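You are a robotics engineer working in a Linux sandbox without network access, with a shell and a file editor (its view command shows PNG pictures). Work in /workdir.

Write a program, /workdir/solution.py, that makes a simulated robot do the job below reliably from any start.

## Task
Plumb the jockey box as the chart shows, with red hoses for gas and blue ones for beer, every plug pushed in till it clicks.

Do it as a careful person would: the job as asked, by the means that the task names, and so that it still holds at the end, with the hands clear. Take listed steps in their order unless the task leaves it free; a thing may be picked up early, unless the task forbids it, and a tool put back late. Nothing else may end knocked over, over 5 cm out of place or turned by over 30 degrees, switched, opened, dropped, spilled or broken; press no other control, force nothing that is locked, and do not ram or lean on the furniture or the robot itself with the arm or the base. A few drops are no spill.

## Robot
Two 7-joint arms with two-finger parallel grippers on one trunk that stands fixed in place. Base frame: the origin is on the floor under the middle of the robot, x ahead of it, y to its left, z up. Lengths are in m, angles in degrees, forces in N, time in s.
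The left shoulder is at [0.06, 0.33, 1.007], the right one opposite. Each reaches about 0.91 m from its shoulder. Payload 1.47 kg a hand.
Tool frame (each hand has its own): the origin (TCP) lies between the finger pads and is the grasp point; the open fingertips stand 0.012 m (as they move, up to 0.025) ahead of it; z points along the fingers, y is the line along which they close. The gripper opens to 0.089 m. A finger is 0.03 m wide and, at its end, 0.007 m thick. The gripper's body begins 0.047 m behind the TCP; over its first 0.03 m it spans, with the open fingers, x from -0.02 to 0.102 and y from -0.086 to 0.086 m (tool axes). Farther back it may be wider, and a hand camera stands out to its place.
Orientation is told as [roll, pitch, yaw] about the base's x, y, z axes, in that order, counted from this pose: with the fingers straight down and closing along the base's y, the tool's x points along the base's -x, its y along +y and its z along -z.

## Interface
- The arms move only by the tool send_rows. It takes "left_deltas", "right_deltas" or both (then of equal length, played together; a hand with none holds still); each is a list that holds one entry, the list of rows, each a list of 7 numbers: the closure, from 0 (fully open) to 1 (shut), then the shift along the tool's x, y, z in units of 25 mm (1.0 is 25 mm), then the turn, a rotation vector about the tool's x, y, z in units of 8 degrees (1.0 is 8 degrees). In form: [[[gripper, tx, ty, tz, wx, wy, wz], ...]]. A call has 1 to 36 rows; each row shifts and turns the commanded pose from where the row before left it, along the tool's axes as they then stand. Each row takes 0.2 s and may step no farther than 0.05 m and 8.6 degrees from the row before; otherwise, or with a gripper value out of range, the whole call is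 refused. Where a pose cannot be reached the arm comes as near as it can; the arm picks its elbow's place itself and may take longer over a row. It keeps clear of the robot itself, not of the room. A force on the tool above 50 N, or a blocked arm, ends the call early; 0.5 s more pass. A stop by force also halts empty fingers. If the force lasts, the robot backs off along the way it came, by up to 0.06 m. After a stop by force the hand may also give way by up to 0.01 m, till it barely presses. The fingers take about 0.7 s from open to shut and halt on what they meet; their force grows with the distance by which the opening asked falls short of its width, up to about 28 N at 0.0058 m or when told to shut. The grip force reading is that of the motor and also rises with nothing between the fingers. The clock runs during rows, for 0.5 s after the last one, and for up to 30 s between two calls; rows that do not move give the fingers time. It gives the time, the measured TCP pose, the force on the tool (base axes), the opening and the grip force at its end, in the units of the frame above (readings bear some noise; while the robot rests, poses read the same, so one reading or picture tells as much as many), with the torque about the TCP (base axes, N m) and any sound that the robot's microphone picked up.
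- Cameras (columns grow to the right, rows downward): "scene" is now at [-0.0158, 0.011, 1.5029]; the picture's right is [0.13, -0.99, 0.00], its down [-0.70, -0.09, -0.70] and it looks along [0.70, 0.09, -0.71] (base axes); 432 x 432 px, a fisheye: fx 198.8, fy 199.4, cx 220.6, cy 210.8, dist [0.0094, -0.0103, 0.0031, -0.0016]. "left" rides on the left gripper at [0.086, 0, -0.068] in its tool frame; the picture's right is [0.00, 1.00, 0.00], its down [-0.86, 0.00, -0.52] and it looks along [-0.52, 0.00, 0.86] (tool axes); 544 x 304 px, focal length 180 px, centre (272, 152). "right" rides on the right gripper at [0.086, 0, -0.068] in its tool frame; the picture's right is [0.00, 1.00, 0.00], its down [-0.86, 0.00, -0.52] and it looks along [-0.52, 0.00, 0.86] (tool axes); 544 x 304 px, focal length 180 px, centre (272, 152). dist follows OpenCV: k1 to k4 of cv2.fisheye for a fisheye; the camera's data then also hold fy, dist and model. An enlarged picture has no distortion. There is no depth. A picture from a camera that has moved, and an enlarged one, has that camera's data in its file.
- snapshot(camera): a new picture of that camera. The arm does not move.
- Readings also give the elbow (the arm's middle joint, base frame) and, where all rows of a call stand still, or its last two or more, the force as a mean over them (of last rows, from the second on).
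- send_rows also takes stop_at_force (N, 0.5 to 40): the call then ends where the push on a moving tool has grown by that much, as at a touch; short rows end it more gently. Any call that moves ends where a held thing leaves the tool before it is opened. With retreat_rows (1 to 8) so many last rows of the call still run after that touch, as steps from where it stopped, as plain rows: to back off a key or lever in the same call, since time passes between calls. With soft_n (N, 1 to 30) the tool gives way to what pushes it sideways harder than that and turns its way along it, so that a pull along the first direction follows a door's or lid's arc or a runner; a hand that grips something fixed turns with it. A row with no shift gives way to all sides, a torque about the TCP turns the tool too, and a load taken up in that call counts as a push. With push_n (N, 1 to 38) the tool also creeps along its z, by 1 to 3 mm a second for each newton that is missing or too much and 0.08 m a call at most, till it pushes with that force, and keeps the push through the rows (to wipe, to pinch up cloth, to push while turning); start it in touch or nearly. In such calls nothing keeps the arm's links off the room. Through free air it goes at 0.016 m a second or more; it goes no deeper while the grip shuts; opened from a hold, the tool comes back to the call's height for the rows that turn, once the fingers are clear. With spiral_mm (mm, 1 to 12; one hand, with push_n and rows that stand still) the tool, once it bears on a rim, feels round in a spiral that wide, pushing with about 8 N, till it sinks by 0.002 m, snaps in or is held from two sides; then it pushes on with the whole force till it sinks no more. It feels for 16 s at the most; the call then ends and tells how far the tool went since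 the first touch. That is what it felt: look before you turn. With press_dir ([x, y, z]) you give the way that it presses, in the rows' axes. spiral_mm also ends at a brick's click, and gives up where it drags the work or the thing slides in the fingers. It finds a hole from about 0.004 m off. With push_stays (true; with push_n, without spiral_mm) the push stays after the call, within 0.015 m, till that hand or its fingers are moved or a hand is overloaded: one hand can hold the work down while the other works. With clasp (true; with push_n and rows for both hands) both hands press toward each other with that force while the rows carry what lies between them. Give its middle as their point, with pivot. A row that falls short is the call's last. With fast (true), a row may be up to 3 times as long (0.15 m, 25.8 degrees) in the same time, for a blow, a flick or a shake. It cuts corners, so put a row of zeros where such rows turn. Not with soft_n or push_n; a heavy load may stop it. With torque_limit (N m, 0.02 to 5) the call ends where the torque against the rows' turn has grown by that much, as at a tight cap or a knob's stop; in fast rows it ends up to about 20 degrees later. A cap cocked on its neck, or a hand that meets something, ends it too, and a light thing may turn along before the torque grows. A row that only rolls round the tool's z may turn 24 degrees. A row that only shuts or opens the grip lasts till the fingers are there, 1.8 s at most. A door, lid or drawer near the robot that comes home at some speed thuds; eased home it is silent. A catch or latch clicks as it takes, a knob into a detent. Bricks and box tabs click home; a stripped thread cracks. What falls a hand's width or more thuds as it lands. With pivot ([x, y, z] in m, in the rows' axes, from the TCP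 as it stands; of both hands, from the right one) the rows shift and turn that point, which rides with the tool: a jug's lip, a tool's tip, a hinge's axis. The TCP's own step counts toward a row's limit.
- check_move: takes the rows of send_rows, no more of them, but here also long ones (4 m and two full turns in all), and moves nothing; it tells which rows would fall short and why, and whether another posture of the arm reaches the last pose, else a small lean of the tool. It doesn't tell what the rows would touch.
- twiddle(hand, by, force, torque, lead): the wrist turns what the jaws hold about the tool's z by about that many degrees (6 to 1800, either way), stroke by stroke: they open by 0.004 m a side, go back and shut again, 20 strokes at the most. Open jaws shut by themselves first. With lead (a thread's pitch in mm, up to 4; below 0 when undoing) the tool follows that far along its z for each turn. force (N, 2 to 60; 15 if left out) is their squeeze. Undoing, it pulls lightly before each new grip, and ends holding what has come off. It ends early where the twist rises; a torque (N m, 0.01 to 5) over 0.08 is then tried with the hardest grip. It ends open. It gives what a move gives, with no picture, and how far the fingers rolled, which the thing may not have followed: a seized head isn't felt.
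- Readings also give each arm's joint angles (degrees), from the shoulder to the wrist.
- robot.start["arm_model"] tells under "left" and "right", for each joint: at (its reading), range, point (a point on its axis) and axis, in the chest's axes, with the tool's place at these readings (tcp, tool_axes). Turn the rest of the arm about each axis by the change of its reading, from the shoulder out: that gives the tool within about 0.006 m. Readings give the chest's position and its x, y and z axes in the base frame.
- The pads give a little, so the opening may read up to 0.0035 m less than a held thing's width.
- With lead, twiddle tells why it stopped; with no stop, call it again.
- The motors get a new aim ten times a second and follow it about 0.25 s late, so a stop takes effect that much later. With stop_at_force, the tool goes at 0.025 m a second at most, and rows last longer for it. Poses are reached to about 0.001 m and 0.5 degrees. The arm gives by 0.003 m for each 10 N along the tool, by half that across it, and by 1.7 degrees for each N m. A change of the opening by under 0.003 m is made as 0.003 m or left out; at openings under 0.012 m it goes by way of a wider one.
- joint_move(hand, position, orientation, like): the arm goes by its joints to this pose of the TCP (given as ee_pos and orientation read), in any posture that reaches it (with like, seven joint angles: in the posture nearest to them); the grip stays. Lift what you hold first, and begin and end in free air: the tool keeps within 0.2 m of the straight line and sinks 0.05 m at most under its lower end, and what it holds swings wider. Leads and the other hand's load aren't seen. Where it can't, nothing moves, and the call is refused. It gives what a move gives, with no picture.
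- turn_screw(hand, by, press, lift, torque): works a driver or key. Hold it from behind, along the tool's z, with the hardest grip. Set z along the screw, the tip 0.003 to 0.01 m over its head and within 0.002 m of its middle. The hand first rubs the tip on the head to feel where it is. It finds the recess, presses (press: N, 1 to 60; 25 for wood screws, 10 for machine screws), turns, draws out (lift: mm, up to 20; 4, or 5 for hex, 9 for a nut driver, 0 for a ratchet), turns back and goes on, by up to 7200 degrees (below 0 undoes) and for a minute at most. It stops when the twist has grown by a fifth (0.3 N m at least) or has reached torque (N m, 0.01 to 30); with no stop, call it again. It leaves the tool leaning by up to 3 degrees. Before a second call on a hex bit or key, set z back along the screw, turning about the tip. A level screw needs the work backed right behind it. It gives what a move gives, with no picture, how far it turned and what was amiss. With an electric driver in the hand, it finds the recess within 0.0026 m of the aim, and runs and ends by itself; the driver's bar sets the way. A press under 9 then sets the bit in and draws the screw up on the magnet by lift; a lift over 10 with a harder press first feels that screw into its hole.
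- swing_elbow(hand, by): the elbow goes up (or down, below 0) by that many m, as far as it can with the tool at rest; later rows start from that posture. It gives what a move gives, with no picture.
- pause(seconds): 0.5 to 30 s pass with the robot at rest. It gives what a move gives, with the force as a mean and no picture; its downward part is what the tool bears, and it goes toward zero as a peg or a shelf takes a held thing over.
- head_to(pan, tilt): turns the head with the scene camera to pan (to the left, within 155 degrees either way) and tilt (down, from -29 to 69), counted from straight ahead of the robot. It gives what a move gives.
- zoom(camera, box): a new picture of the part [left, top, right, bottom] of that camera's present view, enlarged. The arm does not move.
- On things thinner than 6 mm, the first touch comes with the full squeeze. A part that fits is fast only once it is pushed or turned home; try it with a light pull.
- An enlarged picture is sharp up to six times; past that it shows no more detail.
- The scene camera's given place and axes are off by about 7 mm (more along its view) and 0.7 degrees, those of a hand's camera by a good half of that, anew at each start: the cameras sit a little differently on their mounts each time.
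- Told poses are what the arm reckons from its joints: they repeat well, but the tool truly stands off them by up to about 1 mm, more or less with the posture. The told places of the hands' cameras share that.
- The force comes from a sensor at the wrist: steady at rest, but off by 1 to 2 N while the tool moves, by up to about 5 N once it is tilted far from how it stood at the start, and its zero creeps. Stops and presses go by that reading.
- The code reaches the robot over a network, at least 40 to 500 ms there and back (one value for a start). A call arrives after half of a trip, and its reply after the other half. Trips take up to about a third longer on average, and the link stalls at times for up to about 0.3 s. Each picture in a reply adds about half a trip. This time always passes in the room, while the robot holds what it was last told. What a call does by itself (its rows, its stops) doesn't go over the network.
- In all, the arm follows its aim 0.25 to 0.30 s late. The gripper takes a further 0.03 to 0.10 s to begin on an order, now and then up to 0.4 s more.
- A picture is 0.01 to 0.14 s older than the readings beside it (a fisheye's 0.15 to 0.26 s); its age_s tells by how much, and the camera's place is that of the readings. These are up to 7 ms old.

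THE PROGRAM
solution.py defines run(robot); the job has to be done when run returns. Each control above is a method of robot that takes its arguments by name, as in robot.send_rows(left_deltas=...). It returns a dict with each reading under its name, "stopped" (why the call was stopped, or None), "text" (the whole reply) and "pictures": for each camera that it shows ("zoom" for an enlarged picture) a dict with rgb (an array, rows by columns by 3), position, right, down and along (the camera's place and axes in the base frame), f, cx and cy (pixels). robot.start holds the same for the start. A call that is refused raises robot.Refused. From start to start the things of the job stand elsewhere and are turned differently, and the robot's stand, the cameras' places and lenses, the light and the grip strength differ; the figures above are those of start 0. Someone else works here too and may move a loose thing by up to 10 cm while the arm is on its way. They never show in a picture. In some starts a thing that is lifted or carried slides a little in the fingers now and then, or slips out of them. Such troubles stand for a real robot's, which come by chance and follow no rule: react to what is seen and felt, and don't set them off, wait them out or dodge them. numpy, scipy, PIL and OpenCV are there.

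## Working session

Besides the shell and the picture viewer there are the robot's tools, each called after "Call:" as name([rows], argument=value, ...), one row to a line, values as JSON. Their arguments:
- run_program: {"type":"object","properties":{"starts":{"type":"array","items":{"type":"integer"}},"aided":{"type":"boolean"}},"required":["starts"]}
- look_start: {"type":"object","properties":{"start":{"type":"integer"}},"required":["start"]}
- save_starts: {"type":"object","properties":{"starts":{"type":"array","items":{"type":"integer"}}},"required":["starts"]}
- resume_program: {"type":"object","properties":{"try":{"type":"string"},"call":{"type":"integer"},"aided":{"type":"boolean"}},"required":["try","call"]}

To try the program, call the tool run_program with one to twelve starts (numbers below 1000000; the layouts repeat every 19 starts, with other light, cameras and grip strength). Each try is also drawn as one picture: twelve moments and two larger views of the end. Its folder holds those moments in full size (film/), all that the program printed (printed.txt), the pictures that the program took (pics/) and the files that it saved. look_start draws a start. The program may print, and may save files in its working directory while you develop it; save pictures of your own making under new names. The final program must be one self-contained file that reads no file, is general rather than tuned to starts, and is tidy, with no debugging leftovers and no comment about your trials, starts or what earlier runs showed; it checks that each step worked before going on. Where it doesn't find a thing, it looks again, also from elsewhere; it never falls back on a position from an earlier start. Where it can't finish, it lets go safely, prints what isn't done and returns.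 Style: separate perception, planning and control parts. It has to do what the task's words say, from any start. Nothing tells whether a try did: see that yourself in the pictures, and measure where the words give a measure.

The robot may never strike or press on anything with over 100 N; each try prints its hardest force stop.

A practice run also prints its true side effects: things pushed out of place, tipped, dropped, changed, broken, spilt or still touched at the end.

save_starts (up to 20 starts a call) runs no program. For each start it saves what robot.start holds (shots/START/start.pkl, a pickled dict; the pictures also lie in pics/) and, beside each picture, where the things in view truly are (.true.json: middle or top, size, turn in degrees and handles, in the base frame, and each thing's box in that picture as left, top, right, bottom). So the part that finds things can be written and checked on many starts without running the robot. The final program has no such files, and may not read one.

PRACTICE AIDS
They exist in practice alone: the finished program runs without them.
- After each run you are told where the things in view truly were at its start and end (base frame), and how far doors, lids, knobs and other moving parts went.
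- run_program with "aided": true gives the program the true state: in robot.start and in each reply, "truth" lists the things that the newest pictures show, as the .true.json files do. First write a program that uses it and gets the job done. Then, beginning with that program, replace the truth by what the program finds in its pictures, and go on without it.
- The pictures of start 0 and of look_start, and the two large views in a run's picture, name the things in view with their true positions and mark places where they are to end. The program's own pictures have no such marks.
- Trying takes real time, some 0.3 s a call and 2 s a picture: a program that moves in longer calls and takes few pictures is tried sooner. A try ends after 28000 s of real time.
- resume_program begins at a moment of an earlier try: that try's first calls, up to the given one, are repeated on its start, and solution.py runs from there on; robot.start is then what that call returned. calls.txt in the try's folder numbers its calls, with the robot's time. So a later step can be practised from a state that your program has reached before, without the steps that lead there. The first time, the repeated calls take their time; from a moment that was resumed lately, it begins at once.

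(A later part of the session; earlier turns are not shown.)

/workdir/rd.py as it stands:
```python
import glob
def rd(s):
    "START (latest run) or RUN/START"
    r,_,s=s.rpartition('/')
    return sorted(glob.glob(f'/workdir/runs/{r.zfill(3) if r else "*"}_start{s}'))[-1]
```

```bash
cd /workdir; cat src/0_head.py; cat src/4_model.py; cat t16.py; cat sm.py; cat t32.py; cat t17.py
```

```text
"""Plumb the jockey box: regulator -red- keg GAS and keg BEER -blue- jockey box, for stout and cider.

The file has four parts: perception (pictures to sockets, plugs and hoses), planning (what to
take, with which hand, along which way), control (moves and force work) and the job itself.
All lengths are in metres and all places in the robot's base frame.
"""
import functools
import itertools
from contextlib import contextmanager, suppress
from dataclasses import dataclass, field, replace

import cv2
import numpy as np
from scipy import ndimage, optimize, sparse
from scipy.sparse import csgraph
from scipy.spatial import cKDTree
from scipy.spatial.transform import Rotation

HANDS = ("left", "right")
SIDE = {"left": 1.0, "right": -1.0}
COLOURS = ("red", "blue")
DRINKS = ("stout", "cider")
UP = np.array([0.0, 0.0, 1.0])
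NOTHING = np.zeros((0, 3))

# A plug along its axis, counted from the front face of its body.
STEM_END, BODY_END, FERRULE_END = 0.016, -0.030, -0.039
BODY_RADIUS, FERRULE_RADIUS = 0.0085, 0.0055
HOLD_DISTANCE = -0.019
HOSE_RADIUS, HOSE_LENGTH = 0.004, 0.650
LINE_POINTS = 76

# For each kind of fixture: the colours of its two sockets, their spacing and their height.
KINDS = {
    "regulator": (("red", "red"), 0.064, 0.052),
    "box": (("blue", "blue"), 0.070, 0.060),
    "keg": (("red", "blue"), 0.052, 0.166),
}
# Their shapes as blocks: front and rear (counted from the sockets), width and height.
BLOCKS = {"regulator": [(0.0, 0.16, 0.15, 0.135), (0.018, 0.16, 0.15, 0.27)], "box": [(0.0, 0.35, 0.26, 0.27)]}
RING_RADIUS = 0.013
KEG_RADIUS = 0.073
# The block on a keg's top: how deep it is, and how far its middle lies behind the sockets.
KEG_BLOCK_DEPTH, KEG_BLOCK_OFFSET = 0.057, 0.0065


class Trouble(Exception):
    """A step did not work out; the robot is free to try again."""


def unit(v):
    v = np.asarray(v, float)
    return v / (np.linalg.norm(v, axis=-1, keepdims=True) + 1e-12)


def heading(angle):
    """The level unit vector at this angle from straight ahead, or one for each of many."""
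    return np.stack([np.cos(angle), np.sin(angle), np.zeros_like(angle)], -1)


def bearing(v):
    return float(np.arctan2(v[1], v[0]))


def wrap(angle):
    return (angle + np.pi) % (2 * np.pi) - np.pi


def turn(rotvec):
    return Rotation.from_rotvec(rotvec).as_matrix()


def rotvec_of(matrix):
    return Rotation.from_matrix(matrix).as_rotvec()


def arc_lengths(points):
    return np.r_[0.0, np.cumsum(np.linalg.norm(np.diff(points, axis=0), axis=1))]


def points_along(line, runs):
    """The points that lie so far along a line."""
    return np.stack([np.interp(runs, arc_lengths(line), column) for column in np.transpose(line)], -1)


def resampled(line, step):
    """Points along a line, evenly spaced by at most `step`."""
    length = arc_lengths(line)[-1]
    return points_along(line, np.linspace(0, length, int(length / step) + 2))


def ramp(x, low, high):
    return np.clip((x - low) / (high - low), 0.0, 1.0)



# ======================================================================================
# Planning
# ======================================================================================
# A pose is (x, y, z, yaw, pitch, roll) of the point between a hand's fingertips. At pitch 0
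# the fingers point down and the camera is behind them, seen along the yaw. A plug is held
# across the fingers with its tip pointing away from the camera. The hand leans back from
# the plug, most of all for the tall box, to keep the gripper's body off the panel, and it
# rolls about the plug where something stands close beside it.

HOLD_POINT = np.array([0.0, 0.0, 0.0213])
LEANS = {"regulator": np.radians([16, 25]), "box": np.radians([24]), "keg": np.radians([16, 25])}
BLOCKED = 0.3
LOW = 0.05
# A finished hose from its panel on: (share of the way across to the keg, share of its bow, height).
ARCH = np.array([(0, 0.2, 0.055), (0.05, 0.6, 0.04), (0.25, 0.9, 0.04), (0.55, 1, 0.07), (0.8, 0.82, 0.15), (0.93, 0.4, 0.24)])
FINGERS_DOWN = np.diag([-1.0, 1.0, -1.0])


def pose_at(point, yaw, pitch=0.0, roll=0.0):
    return np.r_[point, yaw, pitch, roll]


def moved(pose, shift):
    return pose + np.r_[shift, 0, 0, 0]


def axes_at(yaw, pitch, roll=0.0):
    return Rotation.from_euler("yxz", np.stack(np.broadcast_arrays(pitch, roll, yaw), -1)).as_matrix()


def tool_of(pose):
    """The TCP and the tool's axes for a pose, or for many."""
    axes = axes_at(*pose[..., 3:].T) @ FINGERS_DOWN
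    return pose[..., :3] - axes @ HOLD_POINT, axes


def plug_axes(pose, socket):
    """The directions (along, left, up) of a plug that a hand at this pose holds before a socket."""
    return axes_at(pose[3], np.pi / 2 * socket.on_keg, pose[5])


def rising(pose):
    """The way up out of a grasp, for each metre of height: straight, or along fingers that are rolled."""
    return UP + np.tan(pose[5]) * heading(pose[3] - np.pi / 2)


def through(start, waypoints, step=0.035, twist=0.125):
    """Poses (or pairs of them) in even steps from `start` through the waypoints."""
    poses = []
    for stop in waypoints:
        change = stop - start
        sizes = np.linalg.norm(change.reshape(-1, 2, 3), axis=-1) / [step, twist]
        count = max(1, int(np.ceil(sizes.max())))
        poses += [start + change * number / count for number in range(1, count + 1)]
        start = stop
    return np.array(poses)


def shoulder_of(hand):
    return np.array([0.06, 0.33 * SIDE[hand], 1.007])


def stretch(point, hand):
    """How far a point lies from this hand's shoulder, seen from above."""
    return np.linalg.norm(np.asarray(point)[..., :2] - shoulder_of(hand)[:2], axis=-1)


def extension(pose, hand):
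    """How far the wrist is from the shoulder at this pose; the arm is straight at 0.65."""
    tcp, axes = tool_of(pose)
    x, y, z = (tcp - shoulder_of(hand)) @ axes
    return float(np.hypot(np.hypot(x, y) - 0.076, z - 0.247))


def park_pose(hand):
    """Where a hand waits, out of the head camera's way."""
    return pose_at([0.20, 0.55 * SIDE[hand], 1.13], SIDE[hand] * np.pi / 4)


def fingertip_drop(pose, opening):
    """How far the lowest corner of a fingertip is below the point between the fingertips."""
    return 0.003 * np.cos(pose[4]) + 0.015 * abs(np.sin(pose[4])) + (opening / 2 + 0.007) * abs(np.sin(pose[5]))


@dataclass
class Grip:
    """How a plug sits in a hand: the lean, and its tip's place (along, left, up) from the fingers."""
    lean: float
    tip: np.ndarray

    @classmethod
    def at(cls, pose, height):
        """The grip on a lying plug when the hand is at this pose, so high over the table."""
        return cls(-pose[4], np.array([STEM_END - HOLD_DISTANCE, 0.0, BODY_RADIUS - height]))

    @property
    def middle(self):
        """The place of the middle of the plug's body."""
        return self.tip - [STEM_END - BODY_END / 2, 0, 0]

    def slipped(self, shift, tilt):
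        """The grip after the plug has shifted and tilted about its middle."""
        return Grip(self.lean + tilt, (self.middle + shift) @ turn([0, tilt, 0]) + self.tip - self.middle)

    def pose_before(self, socket, like, gap):
        """The pose with the plug's tip this far before a socket, turned about the plug `like` another."""
        pose = pose_at(socket.at(-gap), like[3], np.pi / 2 * socket.on_keg - self.lean, like[5])
        return moved(pose, -plug_axes(pose, socket) @ self.tip)


# ---- Room for the hand ---------------------------------------------------------------

def hand_shape(opening):
    """The hand as balls (x, y, z, radius) in the tool's frame."""
    return np.array([(x, side * y, z, radius) for side in (1, -1) for x, y, z, radius in [
        (0, opening / 2, 0.012, 0.014), (0, opening / 2 + 0.005, -0.012, 0.015), (0, 0.038 + 0.36 * opening, -0.044, 0.016),
        (0, 0.024, -0.078, 0.027), (0, 0.024, -0.11, 0.027), (0, 0.024, -0.14, 0.027),
        (-0.04, 0.01, -0.088, 0.017), (-0.04, 0.01, -0.125, 0.017),
        (0, 0.012, -0.18, 0.04), (0, 0, -0.23, 0.042), (0, 0, -0.28, 0.05),
        (0.088, 0, -0.072, 0.02), (0.05, 0, -0.11, 0.016)]])


def distance_to_fixtures(points, bench):
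    """How far these points are from the kegs, the regulator, the box and the plugs in them."""
    def outside(*excess):
        return np.linalg.norm(np.maximum(excess, 0), axis=0) + np.minimum(np.max(excess, axis=0), 0)

    height, distances = points[..., 2] - bench.table, []
    for fixture in bench.fixtures:
        offset = points - fixture.middle
        if fixture.kind == "keg":
            away = np.linalg.norm(offset[..., :2], axis=-1)
            distances += [outside(away - KEG_RADIUS, height - 0.115), outside(away - 0.06, offset[..., 2])]
        for front, rear, width, top in BLOCKS.get(fixture.kind, ()):
            distances.append(outside(np.abs(offset @ fixture.back - (front + rear) / 2) - (rear - front) / 2,
                                     np.abs(offset @ np.cross(fixture.back, UP)) - width / 2, height - top))
    for socket in bench.sockets:
        if socket.filled:
            distances += [np.linalg.norm(points - socket.at(-run), axis=-1) - 0.009 for run in (0.01, 0.025, 0.04)]
    return np.min(distances, axis=0)


def hand_balls(poses, opening):
    """The middles of the hand's balls at each of these poses, and their radii."""
    (tcps, axes), shape = tool_of(np.atleast_2d(poses)), hand_shape(opening)
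    return tcps[:, None] + np.einsum("nij,bj->nbi", axes, shape[:, :3]), shape[:, 3]


def clearance(poses, bench, opening=0.02):
    """The least distance of the hand from the fixtures at each of these poses."""
    middles, radii = hand_balls(poses, opening)
    return (distance_to_fixtures(middles, bench) - radii).min(1)


def way_is_clear(waypoints, bench, margin=0.004, loaded=False, opening=0.02):
    poses = np.vstack([waypoints[0], through(waypoints[0], waypoints[1:], step=0.012)])
    tips = poses[3:, :3] + 0.033 * axes_at(poses[3:, 3], poses[3:, 4] + LEANS["keg"][0])[..., 0]
    if loaded and distance_to_fixtures(tips, bench).min(initial=1) < 0.004:
        return False
    return clearance(poses, bench, opening).min() > margin


def keeps_off(waypoints, strands):
    """Whether the hand goes this way with no more than a brush against the finished hoses."""
    middles, radii = hand_balls(through(waypoints[0], waypoints[1:], step=0.008), 0.02)
    return np.all(cKDTree(strands).query(middles)[0] > 0.6 * radii + 0.002)


def room_along(points, yaws, runs, things):
    """How near, seen from above, these things come to spots so far ahead of each of the points."""
    tree = cKDTree(things[:, :2])
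    return np.min([tree.query((points + run * heading(yaws))[..., :2])[0] for run in runs], axis=0)


def low_ones(strands, bench):
    """The parts of the finished hoses that lie too low to be pushed aside by the hand."""
    return strands[strands[:, 2] < bench.table + LOW]


def overhang(points, yaws, strands, bench):
    """How much the finished hoses, which arch over the table, are in the way of a hand at these points.

    From BLOCKED on, one could get between the fingers; less is for those that the hand would push aside.
    """
    return (20 * np.maximum(0.045 - room_along(points, yaws, (0.01, -0.02), strands), 0)
            + 3 * np.maximum(0.05 - room_along(points, yaws, (-0.06, -0.09, -0.12), strands[strands[:, 2] > bench.table + LOW]), 0))


def hindrance(points, yaws, strands, bench):
    """How much the finished hoses hang over plugs at these points, lie on them or cut them off from the robot."""
    way_out = room_along(points, np.full(np.shape(yaws), np.pi), np.arange(0.03, 0.25, 0.04), strands)
    return (np.minimum(overhang(points, yaws, strands, bench) + BLOCKED * ramp(way_out, 0.065, 0.035), 2 * BLOCKED)
            + 0.5 * np.minimum(overhang(points, yaws, low_ones(strands, bench), bench), 2 * BLOCKED))


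def expected_course(panel, bench):
    """About how the hose from this socket to its keg will arch; the nearer the keg, the further it bows out."""
    keg, back = bench.keg_socket(panel).at(FERRULE_END), panel.fixture.back
    left = np.cross(UP, back)
    span = (keg - panel.point) @ left
    shares, bows, heights = ARCH.T[..., None]
    nodes = (panel.point + shares * span * left - bows * (0.27 - 0.25 * abs(span)) * back) * [1, 1, 0] + (bench.table + heights) * UP
    return resampled(np.vstack([nodes, keg]), 0.004)


def finger_rooms(point, yaw, clutter):
    """How far to the left and to the right of a grasp the nearest thing lies that a finger could land on."""
    along, across = ((clutter - point) @ heading(yaw + angle) for angle in (0, np.pi / 2))
    return np.array([np.min(side * across, where=(np.abs(along) < 0.018) & (side * across > -0.002), initial=0.05) for side in (1, -1)])
from common import *
import sys,re
# play the planner through with its own hose model plus noise
SEED=int(os.environ.get('SEED',0)); RNG=np.random.default_rng(SEED)
def follow(h,e):
    g=e.grasp; end=g.plug or min(h.ends,key=lambda x:abs(arc_lengths(h.path_from(x))[np.linalg.norm(h.path_from(x)-g.pose[:3],axis=1).argmin()]+0.02+h.hidden(x)-g.behind))
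    line=h.line(end); goal=e.carry[-1]; ax=heading(goal[3]+g.flip); high=len(e.carry)>2
    tip=np.r_[goal[:2],0.7485]+(0.035+g.behind)*ax+[RNG.normal(0,0.002+0.2*g.behind),0,0]
    length=arc_lengths(line)[-1]; reach=min(0.33+np.linalg.norm(tip-line[0])+high,length); root=points_along(line,reach); span=np.linalg.norm(tip-root)
    runs=np.linspace(0,0.752 if high else length,76)
    pts=np.where((runs<span)[:,None],tip+runs[:,None]*unit(root-tip),points_along(line,reach+runs-span))
    pts[:,0]+=np.linspace(0,1,76)*RNG.normal(0,0.002+0.05*np.linalg.norm(pts[-1]-line[-1])); pts=resampled(pts,0.002)
    def plug(p,q):
        ax=unit((p-q)*[1,1,0]); return Plug(h.colour,np.r_[p[:2],0.7485]-STEM_END*ax,ax,0.99)
    return Hose(h.colour,(plug(pts[0],pts[25]),plug(pts[-1],pts[-26])),pts[28:-28]*[1,1,0]+[0,0,0.744]),high
def redo(sv,hs,strands):
    return Survey([e for h in hs for e in h.ends if e],hs,strands,np.vstack([strands]+[h.spots*[1,1,0]+[dx,0,0.744] for h in hs for dx in (-0.004,0,0.004)]))
def play(k,top,b,sv):
    out=[]; n=0; T=0; ims=[]; PL=Planner(b); P=None
    for it in range(16):
        if not sv.hoses: break
        t0=time.time(); P=next(PL.plans(sv,P),None); T=max(T,time.time()-t0)
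        pickle.dump((b,sv),open(f'/tmp/st{k}_{it}.pkl','wb'))
        im=top.rgb[:,:,::-1]//3+150
        for h in sv.hoses: cv2.polylines(im,[np.round(top.project(h.path)).astype(np.int32)],False,(0,0,255) if h.colour=='red' else (255,0,0),5); [cv2.circle(im,tuple(np.round(top.project(e.at(-0.015))).astype(int)),12,(0,0,0),-1) for e in h.ends if e]
        for p in sv.strands: cv2.circle(im,tuple(np.round(top.project([p[0],p[1],b.table])).astype(int)),3,(0,120,0),-1)
        ims.append(cv2.resize(im[150:900,150:1550],(336,180),interpolation=cv2.INTER_AREA))
        if P is None: out.append('NONE'); break
        out.append(f'<{Outlook(sv,b).cost()[0]:.1f}>') if 'v' in sys.argv else 0
        g=P[0].grasp; h=min((x for x in sv.hoses if x.colour==g.colour),key=lambda x:np.linalg.norm((x.spots-g.pose[:3])[:,:2],axis=1).min())
        rest=[x for x in sv.hoses if x is not h]; over=[x for x in rest if h in x.under]
        for x in rest: x.under.discard(h)
        if len(P)==2 and not P[0].socket:
            a,c=[e.carry[-1] for e in P]; out.append(f"{{{g.colour[0]}({g.pose[0]:.2f},{g.pose[1]:.2f})={a[0]:.2f},{a[1]:.2f}/{c[0]:.2f}"+(f" u{len(h.under)}" if h.under else '')+"}".replace('0.','.'))
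            u=unit((a-c)[:3]*[1,1,0]); pts=resampled(np.array([a[:3]+0.035*u,c[:3]-0.035*u]),0.002); pts[:,0]+=RNG.normal(0,0.008)*np.sin(np.linspace(0,np.pi,len(pts)))**2
            new=Hose(h.colour,tuple(Plug(h.colour,np.r_[p[:2],0.7485]-STEM_END*ax,ax,0.99) for p,ax in ((pts[0],u),(pts[-1],-u))),pts[28:-28]*[1,1,0]+[0,0,0.744])
            for x in rest:
                if crossings(new.path,x.path): x.under.add(new)
            sv=redo(sv,rest+[new],sv.strands); continue
        if len(P)==2 and not P[1].socket: out.append('RELAY '+plan_text(P)); break
        if len(P)==2:
            for e in P: e.socket.filled=True
            out.append(f"[{P[0].socket.fixture.kind[:3]}-{P[0].socket.drink[0]} x{h.path[:,0].mean():.2f}"+(f" u{len(h.under)}" if h.under else '')+"]"); n=0
            sv=redo(sv,rest,np.vstack([sv.strands,expected_course(P[0].socket,b)]))
        elif P[0].socket: out.append('ONE '+plan_text(P)); break
        else:
            out.append(re.sub(r' o\d\d|,-?\d+(?=[ ,)])','',plan_text(P)).replace('0.','.').replace(' -> ','>')); n+=1
            new,high=follow(h,P[0])
            for x in rest:
                if crossings(new.path,x.path):
                    if x in h.under and not high: new.under.add(x)
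                    else: x.under.add(new)
            sv=redo(sv,rest+[new],sv.strands)
    print(k,f'{T:.0f}s',' '.join(out),flush=True); pickle.dump(ims,open(f'/tmp/play{k}.pkl','wb'))
if not os.path.exists('/tmp/lay.pkl') or 'new' in sys.argv: pickle.dump(list(layouts()),open('/tmp/lay.pkl','wb'))
ks=[a for a in sys.argv[1:] if a.isdigit()]
LAY=[l for l in pickle.load(open('/tmp/lay.pkl','rb')) if not ks or str(l[0]) in ks]
import multiprocessing as mp
with mp.Pool(2) as p: p.starmap(play,LAY,1)
from rd import rd
import sys,re,glob
# short summary of logs
for d in sys.argv[1:]:
    d=rd(d)
    print('==',d[-12:],end=''); out=''
    for l in open(d+'/log.txt'):
        l=l.rstrip()
        if l.startswith('SURVEY'):
            m=re.match(r'SURVEY (\d+) call (\d*) (\{.*?\})',l); c=list(eval(m[3].replace('inf','999')).values())
            out+=f'\n S{m[1]}@{m[2]}'+(f' c{c[0]:.0f},{c[1]:.0f}' if any(0<x<25 for x in c) else '')+(' NONE' if 'none' in l else '')
        elif l.startswith('PLAN'): out+=' '+l[5:].replace('0.','.').replace(' o32','').replace('@-0','').replace(' -> ','>')
        elif l.startswith('   mouth'): out+=' m'+l.split()[-1] if not 3<float(l.split()[-1])<8 else ''
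        elif l.startswith('   pressed'):
            t=l.split(); out+=' P'+t[1]+('+' if t[2]=='True' else '-'+t[3])
        elif l.startswith('   ring'):
            t=l.split('plug')[1]; v=[float(x) for x in re.findall(r'-?\d+\.?\d*',t)]
            if float(l.split()[1])<0.6: out+=' r'+l.split()[1]
            if v[0]<0.24 or max(map(abs,v[1:4]))>3 or abs(v[4])>6: out+=' h'+re.sub(r'\s+',' ',t).strip()
        elif l.startswith('   check'): out+='x'
        elif l.startswith('   scene'): last=l.split()[0][5:]; out+=f' s{last}' if out.rstrip()[-1:]=='!' else ''
        elif not l.startswith(('   ','table','{')): out+=' !'+l.replace('TROUBLE ','').replace('the ','')[:60]+'!'
    print(out)
from t17 import *
import sys,time
for a in sys.argv[1:]:
    d,k=a.split(':'); d=sorted(glob.glob(f'runs/*_start{d}'))[-1] if '_' not in d else 'runs/'+d
    b,top=load(d,int(k)); sv=survey_table(top,b)
    O=Outlook(sv,b); B=O.beginnings()
    print('==',a,[(h.colour[0],[None if e is None else 'S' if isinstance(e,Socket) else np.round(e.face[:2],2).tolist() for e in h.ends],len(h.under)) for h in sv.hoses])
    for h in O.hoses: print('  take',O.taking[h].round(2),'hind',O.hindered[h,None].ravel().round(2))
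    for (h,p),c in sorted(B.items(),key=lambda x:x[1][0]):
        P=next(two_handed_plans(h,p,sv,b),None)
        print('  ',O.hoses.index(h),p,c.round(2),P and (plan_text(P),[round(e.grasp.cost,2) for e in P]))
    t=time.time()
    for P in itertools.islice(Planner(b).plans(sv),3): print('   >',plan_text(P))
from sol import *
import glob,json
def load(d,k):
    b,s=load_bench(f'{d}/state{k:02d}.pkl'); t=s['top']; t['rgb']=cv2.imread(f'{d}/top{k:02d}.png')[:,:,::-1].copy()
    return b,View(**t)
if __name__=='__main__':
    b,top=load('runs/025_start109',1)
    keg=[f for f in b.fixtures if f.kind=='keg'][0]
    v=close_up(top,keg.middle,0.0004,0.09); a=v.rgb[:,:,::-1].copy()
    for i in range(-8,9):
        cv2.line(a,(0,225+25*i),(12,225+25*i),(0,255,255),1); cv2.line(a,(225+25*i,0),(225+25*i,12),(0,255,255),1)
    ps=sorted(glob.glob('runs/025_start109/pics/*.png')+glob.glob('runs/025_start109/pics/*.jpg')); print(len(ps),[p[-16:] for p in ps[10:18]])
    ims=[cv2.resize(cv2.imread(p),(805,450)) for p in ps[13:14]]
    cv2.imwrite('v/a.png',np.hstack([cv2.resize(a,(450,450))]+ims))
```

```bash
cd /workdir; cat devtail.py; cat svm.py; cat scm.py; ls runs | tail -30
```

```text
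# ---------------- dev only
import pickle as _pk, time as _t
_LOG=open('log.txt','w') if __name__!='sol' else None
def note(*a):
    s=' '.join(str(x) for x in a)
    if _LOG: _LOG.write(s+'\n'); _LOG.flush()
def trace(h,options):
    r=h.link.reply
    extra=[l for l in r['text'].split('\n') if not l.startswith(('left_','right_','chest','head pan','time_s')) and 'joints allow' not in l and l.strip()]
    n=h.name
    note(f"   t{r['time_s']} {n[0]} {h.point.round(4).tolist()} {r[n+'_orientation']} F{r[n+'_ft_force']} T{r[n+'_torque']} w{r[n+'_width']} q{np.round(r[n+'_joint angles']).astype(int).tolist()}",options or '',extra or '')
def keep(name,obj):
    if _LOG: _pk.dump(obj,open(name+'.pkl','wb'))
def plain(v): return dict(rgb=v.rgb,position=v.position,axes=v.axes,f=v.f,centre=v.centre)
def note_bench(job,sightings,mounts):
    b=job.bench
    note('table',round(b.table,4),[(s[0][0],s[2].kind[:3],s[3] is not None) for s in sightings if s[0]!='scene'])
    note({c:(np.r_[o[:3]*1000,np.degrees(o[3:])]).round(1).tolist() for c,o in mounts.items()})
    for f in b.fixtures: note('  ',f.kind,f.drinks,(f.points*1000).round(1).tolist(),round(np.linalg.norm(f.points[0]-f.points[1])*1000,1))
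_N=[0]
def note_survey(job,top,sv):
    _N[0]+=1
    def nm(e): return 'none' if e is None else (f'P({e.face[0]:.2f},{e.face[1]:.2f},{np.degrees(bearing(e.axis)):.0f},{e.score:.2f})' if isinstance(e,Plug) else f'S({e.fixture.kind[:3]},{e.drink})')
    note(f'SURVEY {_N[0]} call {getattr(job.head.robot,"_n","")}',{},[f'{h.colour[0]} {nm(h.ends[0])}-{nm(h.ends[1])} {arc_lengths(h.path)[-1]:.3f} u{len(h.under)}' for h in sv.hoses])
    if not _LOG: return
    a=top.rgb[:,:,::-1].copy()
    cv2.imwrite(f'top{_N[0]:02d}.png',a)
    for h,c in zip(sv.hoses,[(0,255,255),(255,0,255),(0,255,0),(255,255,255)]):
        cv2.polylines(a,[np.round(top.project(h.path)).astype(np.int32)],False,c,2)
    for p in sv.strands: cv2.circle(a,tuple(np.round(top.project([p[0],p[1],job.bench.table])).astype(int)),2,(0,0,0) if p[2]-job.bench.table<0.045 else (0,140,255),-1)
    for p in sv.plugs:
        u=np.round(top.project([p.at(-0.03),p.at(0.03)])).astype(int); cv2.arrowedLine(a,tuple(u[0]),tuple(u[1]),(0,0,0),2)
    cv2.imwrite(f'sv{_N[0]:02d}.jpg',a)
    b=job.bench
    keep(f'state{_N[0]:02d}',dict(top=dict(plain(top),rgb=None),table=b.table,colour=b.colour,outline=b.outline,fixtures=[(f.kind,f.points,f.drinks) for f in b.fixtures],filled=[s.filled for s in b.sockets],mounts={'scene':job.head.mount,**{n:h.mount for n,h in job.hands.items()}}))
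def plan_text(plan):
    out=[]
    for e in plan:
        g=e.grasp; d=np.degrees
        out.append(f"{g.hand[0].upper()} {g.colour[0]}{'' if g.plug else f' hose{g.behind:.2f}'}({g.pose[0]:.2f},{g.pose[1]:.2f},{d(g.pose[3]):.0f}"+(f",r{d(g.pose[5]):.0f}" if g.pose[5] else '')+(' flip' if g.flip else '')+(' TIP' if e.tipping else '')+(' HI' if not e.socket and len(e.carry)>2 else '')+f") o{g.opening*1000:.0f} -> "
          +(f"{e.socket.fixture.kind[:3]}-{e.socket.drink}@{d(e.carry[-1][3 if e.socket.on_keg else 5]):.0f}" if e.socket else f"({e.carry[-1][0]:.2f},{e.carry[-1][1]:.2f},{d(e.carry[-1][3]):.0f})"))
    return ' & '.join(out)
def note_plan(plan):
    note('PLAN',plan_text(plan))
_H=[0]
def note_held(hand,what,grip,v=None):
    _H[0]+=1
    v=v or hand.view([hand.point],0.03)
    keep(f'held{_H[0]:02d}',dict(view=plain(v),tool=hand.tool,lean=grip.lean,tip=grip.tip.copy(),what=what,width=hand.read('width'),hand=hand.name))
    note(f'   held{_H[0]:02d}',what,(grip.tip*1000).round(1),'call',getattr(hand.robot,'_n',''))
def load_bench(path):
    s=_pk.load(open(path,'rb'))
    b=Bench(s['table'],[Fixture(k,p,d) for k,p,d in s['fixtures']],s['colour'],s['outline'])
    b.sockets=[Socket(f,i) for f in b.fixtures for i in (0,1)]
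    for k,f in zip(b.sockets,s['filled']): k.filled=f
    return b,s
_S=[0,0]
def note_sight(view,grasp,found):
    _S[0]+=1
    if found: note(f'   sight{_S[0]:02d}',((found[0]-grasp.pose[:3])*1000).round(1),np.degrees(found[1]-grasp.pose[3]).round(1))
    else: note(f'   sight{_S[0]:02d} none')
    keep(f'sight{_S[0]:02d}',dict(view=plain(view),pose=grasp.pose,colour=grasp.colour,plug=grasp.plug is not None))
def note_scene(job):
    _S[1]+=1
    a=job.head.robot.zoom(camera='scene',box=[110,105,330,265])['pictures']['zoom']['rgb']
    cv2.imwrite(f'scene{_S[1]:02d}.jpg',a[:,:,::-1]); note(f'   scene{_S[1]:02d} call',getattr(job.head.robot,'_n',''))
def resume_job(robot,d,k):
    robot.start.setdefault('pictures',{})['scene']=robot.snapshot(camera='scene')['pictures']['scene']
    job=Job(robot)
    job.bench,s=load_bench(f'/workdir/runs/{d}/state{k:02d}.pkl')
    job.head.mount=s['mounts']['scene']
    for n,h in job.hands.items(): h.mount=s['mounts'][n]; h.pose=h.here; h.closure=1-h.read('width')/FULL_OPENING
    return job
from rd import rd
import sys,glob,cv2,numpy as np
d=rd(sys.argv[1])
ks=[int(k) for k in sys.argv[2:]] or range(1,len(glob.glob(d+'/sv*.jpg'))+1)
cols=2 if len(ks)<=4 else 3 if len(ks)<=12 else 4
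W=1680//cols; ims=[]
for k in ks:
    a=cv2.imread(f'{d}/sv{k:02d}.jpg')[120:900,150:1550]
    a=cv2.resize(a,(W,int(W*780/1400)),interpolation=cv2.INTER_AREA); cv2.putText(a,str(k),(5,25),0,0.8,(0,255,255),2); ims.append(a)
while len(ims)%cols: ims.append(ims[0]*0)
cv2.imwrite('/workdir/v/sv.png',np.vstack([np.hstack(ims[i:i+cols]) for i in range(0,len(ims),cols)]))
from rd import rd
import sys,glob,cv2,numpy as np
ims=[]
for a in sys.argv[1:]:
    s,ks=a.split(':'); d=rd(s)
    for k in ks.split(','):
        im=cv2.imread(f'{d}/scene{int(k):02d}.jpg'); im=cv2.resize(im,(560,402),interpolation=cv2.INTER_AREA); cv2.putText(im,f'{s}:{k}',(5,25),0,0.8,(0,255,255),2); ims.append(im)
cols=3 if len(ims)!=4 else 2
while len(ims)%cols: ims.append(ims[0]*0)
cv2.imwrite('/workdir/v/sc.png',np.vstack([np.hstack(ims[i:i+cols]) for i in range(0,len(ims),cols)]))
033_start133
034_start133
035_start152
035_start153
035_start155
035_start156
035_start157
035_start158
035_start160
035_start164
036_start172
036_start174
036_start177
036_start180
036_start181
036_start182
036_start186
036_start189
037_start191
037_start192
037_start193
037_start195
037_start196
037_start197
037_start201
037_start203
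037_start204
037_start205
037_start206
037_start207
```

```bash
cd /workdir; python sm.py 192 193 | cut -c1-190; python svm.py 192 1 2 3 4 5 6 7 8 9 10 11 12
```

```text
== 037_start192
 S1@64 R r(.49,-.30,-82)>(.46,-.45,-90)
 S2@99 L r(.48,.23,94)>(.40,.45,96)
 S3@133 R r(.47,-.22,-85)>(.45,-.39,-86)
 S4@167 L r(.42,.29,101)>(.36,.49,99)
 S5@201 R b(.49,-.39,-80,r9) o27>(.54,-.61,-82)
 S6@235 L b(.47,.06,93) o27>(.49,.11,90)
 S7@269 R r(.45,-.25,-100) o27>(.48,-.51,-84)
 S8@302 L b(.48,.10,82)>(.50,.15,87)
 S9@336 R r(.48,-.50,-89)>(.46,-.61,-92)
 S10@370 L r(.40,.33,69)>reg-cider@-17 & R r(.42,-.32,-90)>keg-cider@-120 P7+ P5+
 S11@447 L r(.45,.07,99)>(.38,.39,95) !hose could not be lifted! s22
 S12@477 R r(.45,.07,-80 flip)>(.35,.05,-70)
 S13@510 L b(.48,.12,69)>(.39,.35,100)
 S14@544 NONE L r(.35,.06,127,r17) o27>(.35,.43,96)
 S15@582 L b hose.04(.40,.57,49) o26>(.52,.49,62)
 S16@616 R r(.43,-.24,-81)>(.41,-.51,-87)
 S17@649 NONE L r(.41,.17,102,r-17) o27>(.37,.53,92)
 S18@687 NONE R r(.39,-.14,-267 flip) o23>(.35,-.63,-270)
 S19@721 NONE L b hose.04(.42,.56,83) o26>(.58,.49,64)
 S20@755 NONE R b(.39,-.06,-84,r-17) o27>(.40,-.27,-99)
 S21@793 R r(.35,-.62,-85)>reg-stout & L r(.41,.06,81)>keg-stout@120 P5+ P5+
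 S22@867 R b(.36,-.42,-89 HI)>(.36,-.63,-89)
 S23@901 L b(.55,.39,258 flip)>(.37,.13,276) & R b(.40,-.27,-99)>(.44,-.55,-84)
 S24@957 R b(.43,-.55,-84)>box-stout & L b(.37,.12,99)>keg-stout@150 P6+ P8+
 S25@1036 L b(.35,.05,94)>box-cider & R b(.36,-.62,-89)>keg-cider@-120 P7+ P5+
 S26@1113
== 037_start193
 S1@67 L r(.50,.37,81)>(.57,.55,86)
 S2@101 R r(.52,-.26,-83 HI) o23>(.36,-.57,-102)
 S3@134 R b(.46,-.33,-88)>(.39,-.35,-100)
 S4@167 R r(.35,-.56,-102)>(.53,-.57,-83)
 S5@200 R b(.39,-.35,-118)>(.35,-.35,-110)
 S6@233 L b(.46,.30,94)>(.34,.57,94)
 S7@267 L r hose.08(.50,.10,20) o18>(.45,.39,93)
 S8@300 R b(.42,-.04,-120,r17) o27>(.39,-.51,-87)
 S9@338 R r(.43,-.20,-76,r-17) o27>(.52,-.21,-75)
 S10@376 R b(.49,-.36,-83,r9) o27>(.34,-.57,-94)
 S11@409 L r(.57,.55,86)>reg-cider & R r(.50,-.12,-92)>keg-cider@-120 P7+ P5+
 S12@485 R r(.41,-.39,-71,r-17) o27>(.45,-.41,-83)
 S13@523 L b(.38,.09,99)>(.38,.47,88)
 S14@557 R b hose.04(.38,-.62,-92) o26>(.64,-.53,-62)
 S15@591 L b(.38,.46,93)>(.60,.57,73)
 S16@624 NONE R r(.46,-.14,-264,r17 flip) o27>(.39,-.39,-283)
 S17@663 L b(.59,.56,67)>(.36,.55,105)x
 S18@698 L r(.52,.28,77)>(.37,.25,90) & R r(.38,-.38,-101)>(.37,-.43,-90)
 S19@753 L b(.37,.55,111)>(.33,.55,90) & R b(.43,-.11,-272,r-9 flip) o27>(.33,-.13,-270)
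 S20@809 L r(.38,.25,93)>(.52,.51,80)
 S21@842 L r(.40,-.15,81,r-17 flip) o27>(.33,-.23,76)
 S22@881 R b(.57,-.44,-232 flip)>(.37,-.57,-273)
 S23@915 L b(.33,.55,94)>box-cider & R b(.33,-.13,-90)>keg-cider@-120 P5+ P8+
 S24@992 L b(.45,.11,261,r-17 flip) o27>(.35,.57,271)
 S25@1031 L r(.50,.42,79)>(.36,.19,90) & R r(.33,-.22,-287 flip)>(.36,-.49,-270)
 S26@1088 R b(.39,-.11,-82,r9) o27>box-stout & L b(.35,.56,91)>keg-stout@120 h0.2 [-0.4 0.8 -5.8] 13.4 m1.8 m1.9 m2.0 m1.9 m2.0 m1.9 m2.1 m1.9 m2.0 m2.3 m2.3 h0.22 [ 0.4 0.2 -0.6] -1.2 P6+ P
 S27@1209 R r(.35,-.49,-90)>reg-stout & L r(.36,.19,94)>keg-stout@120 P7+ P6+
 S28@1286
```

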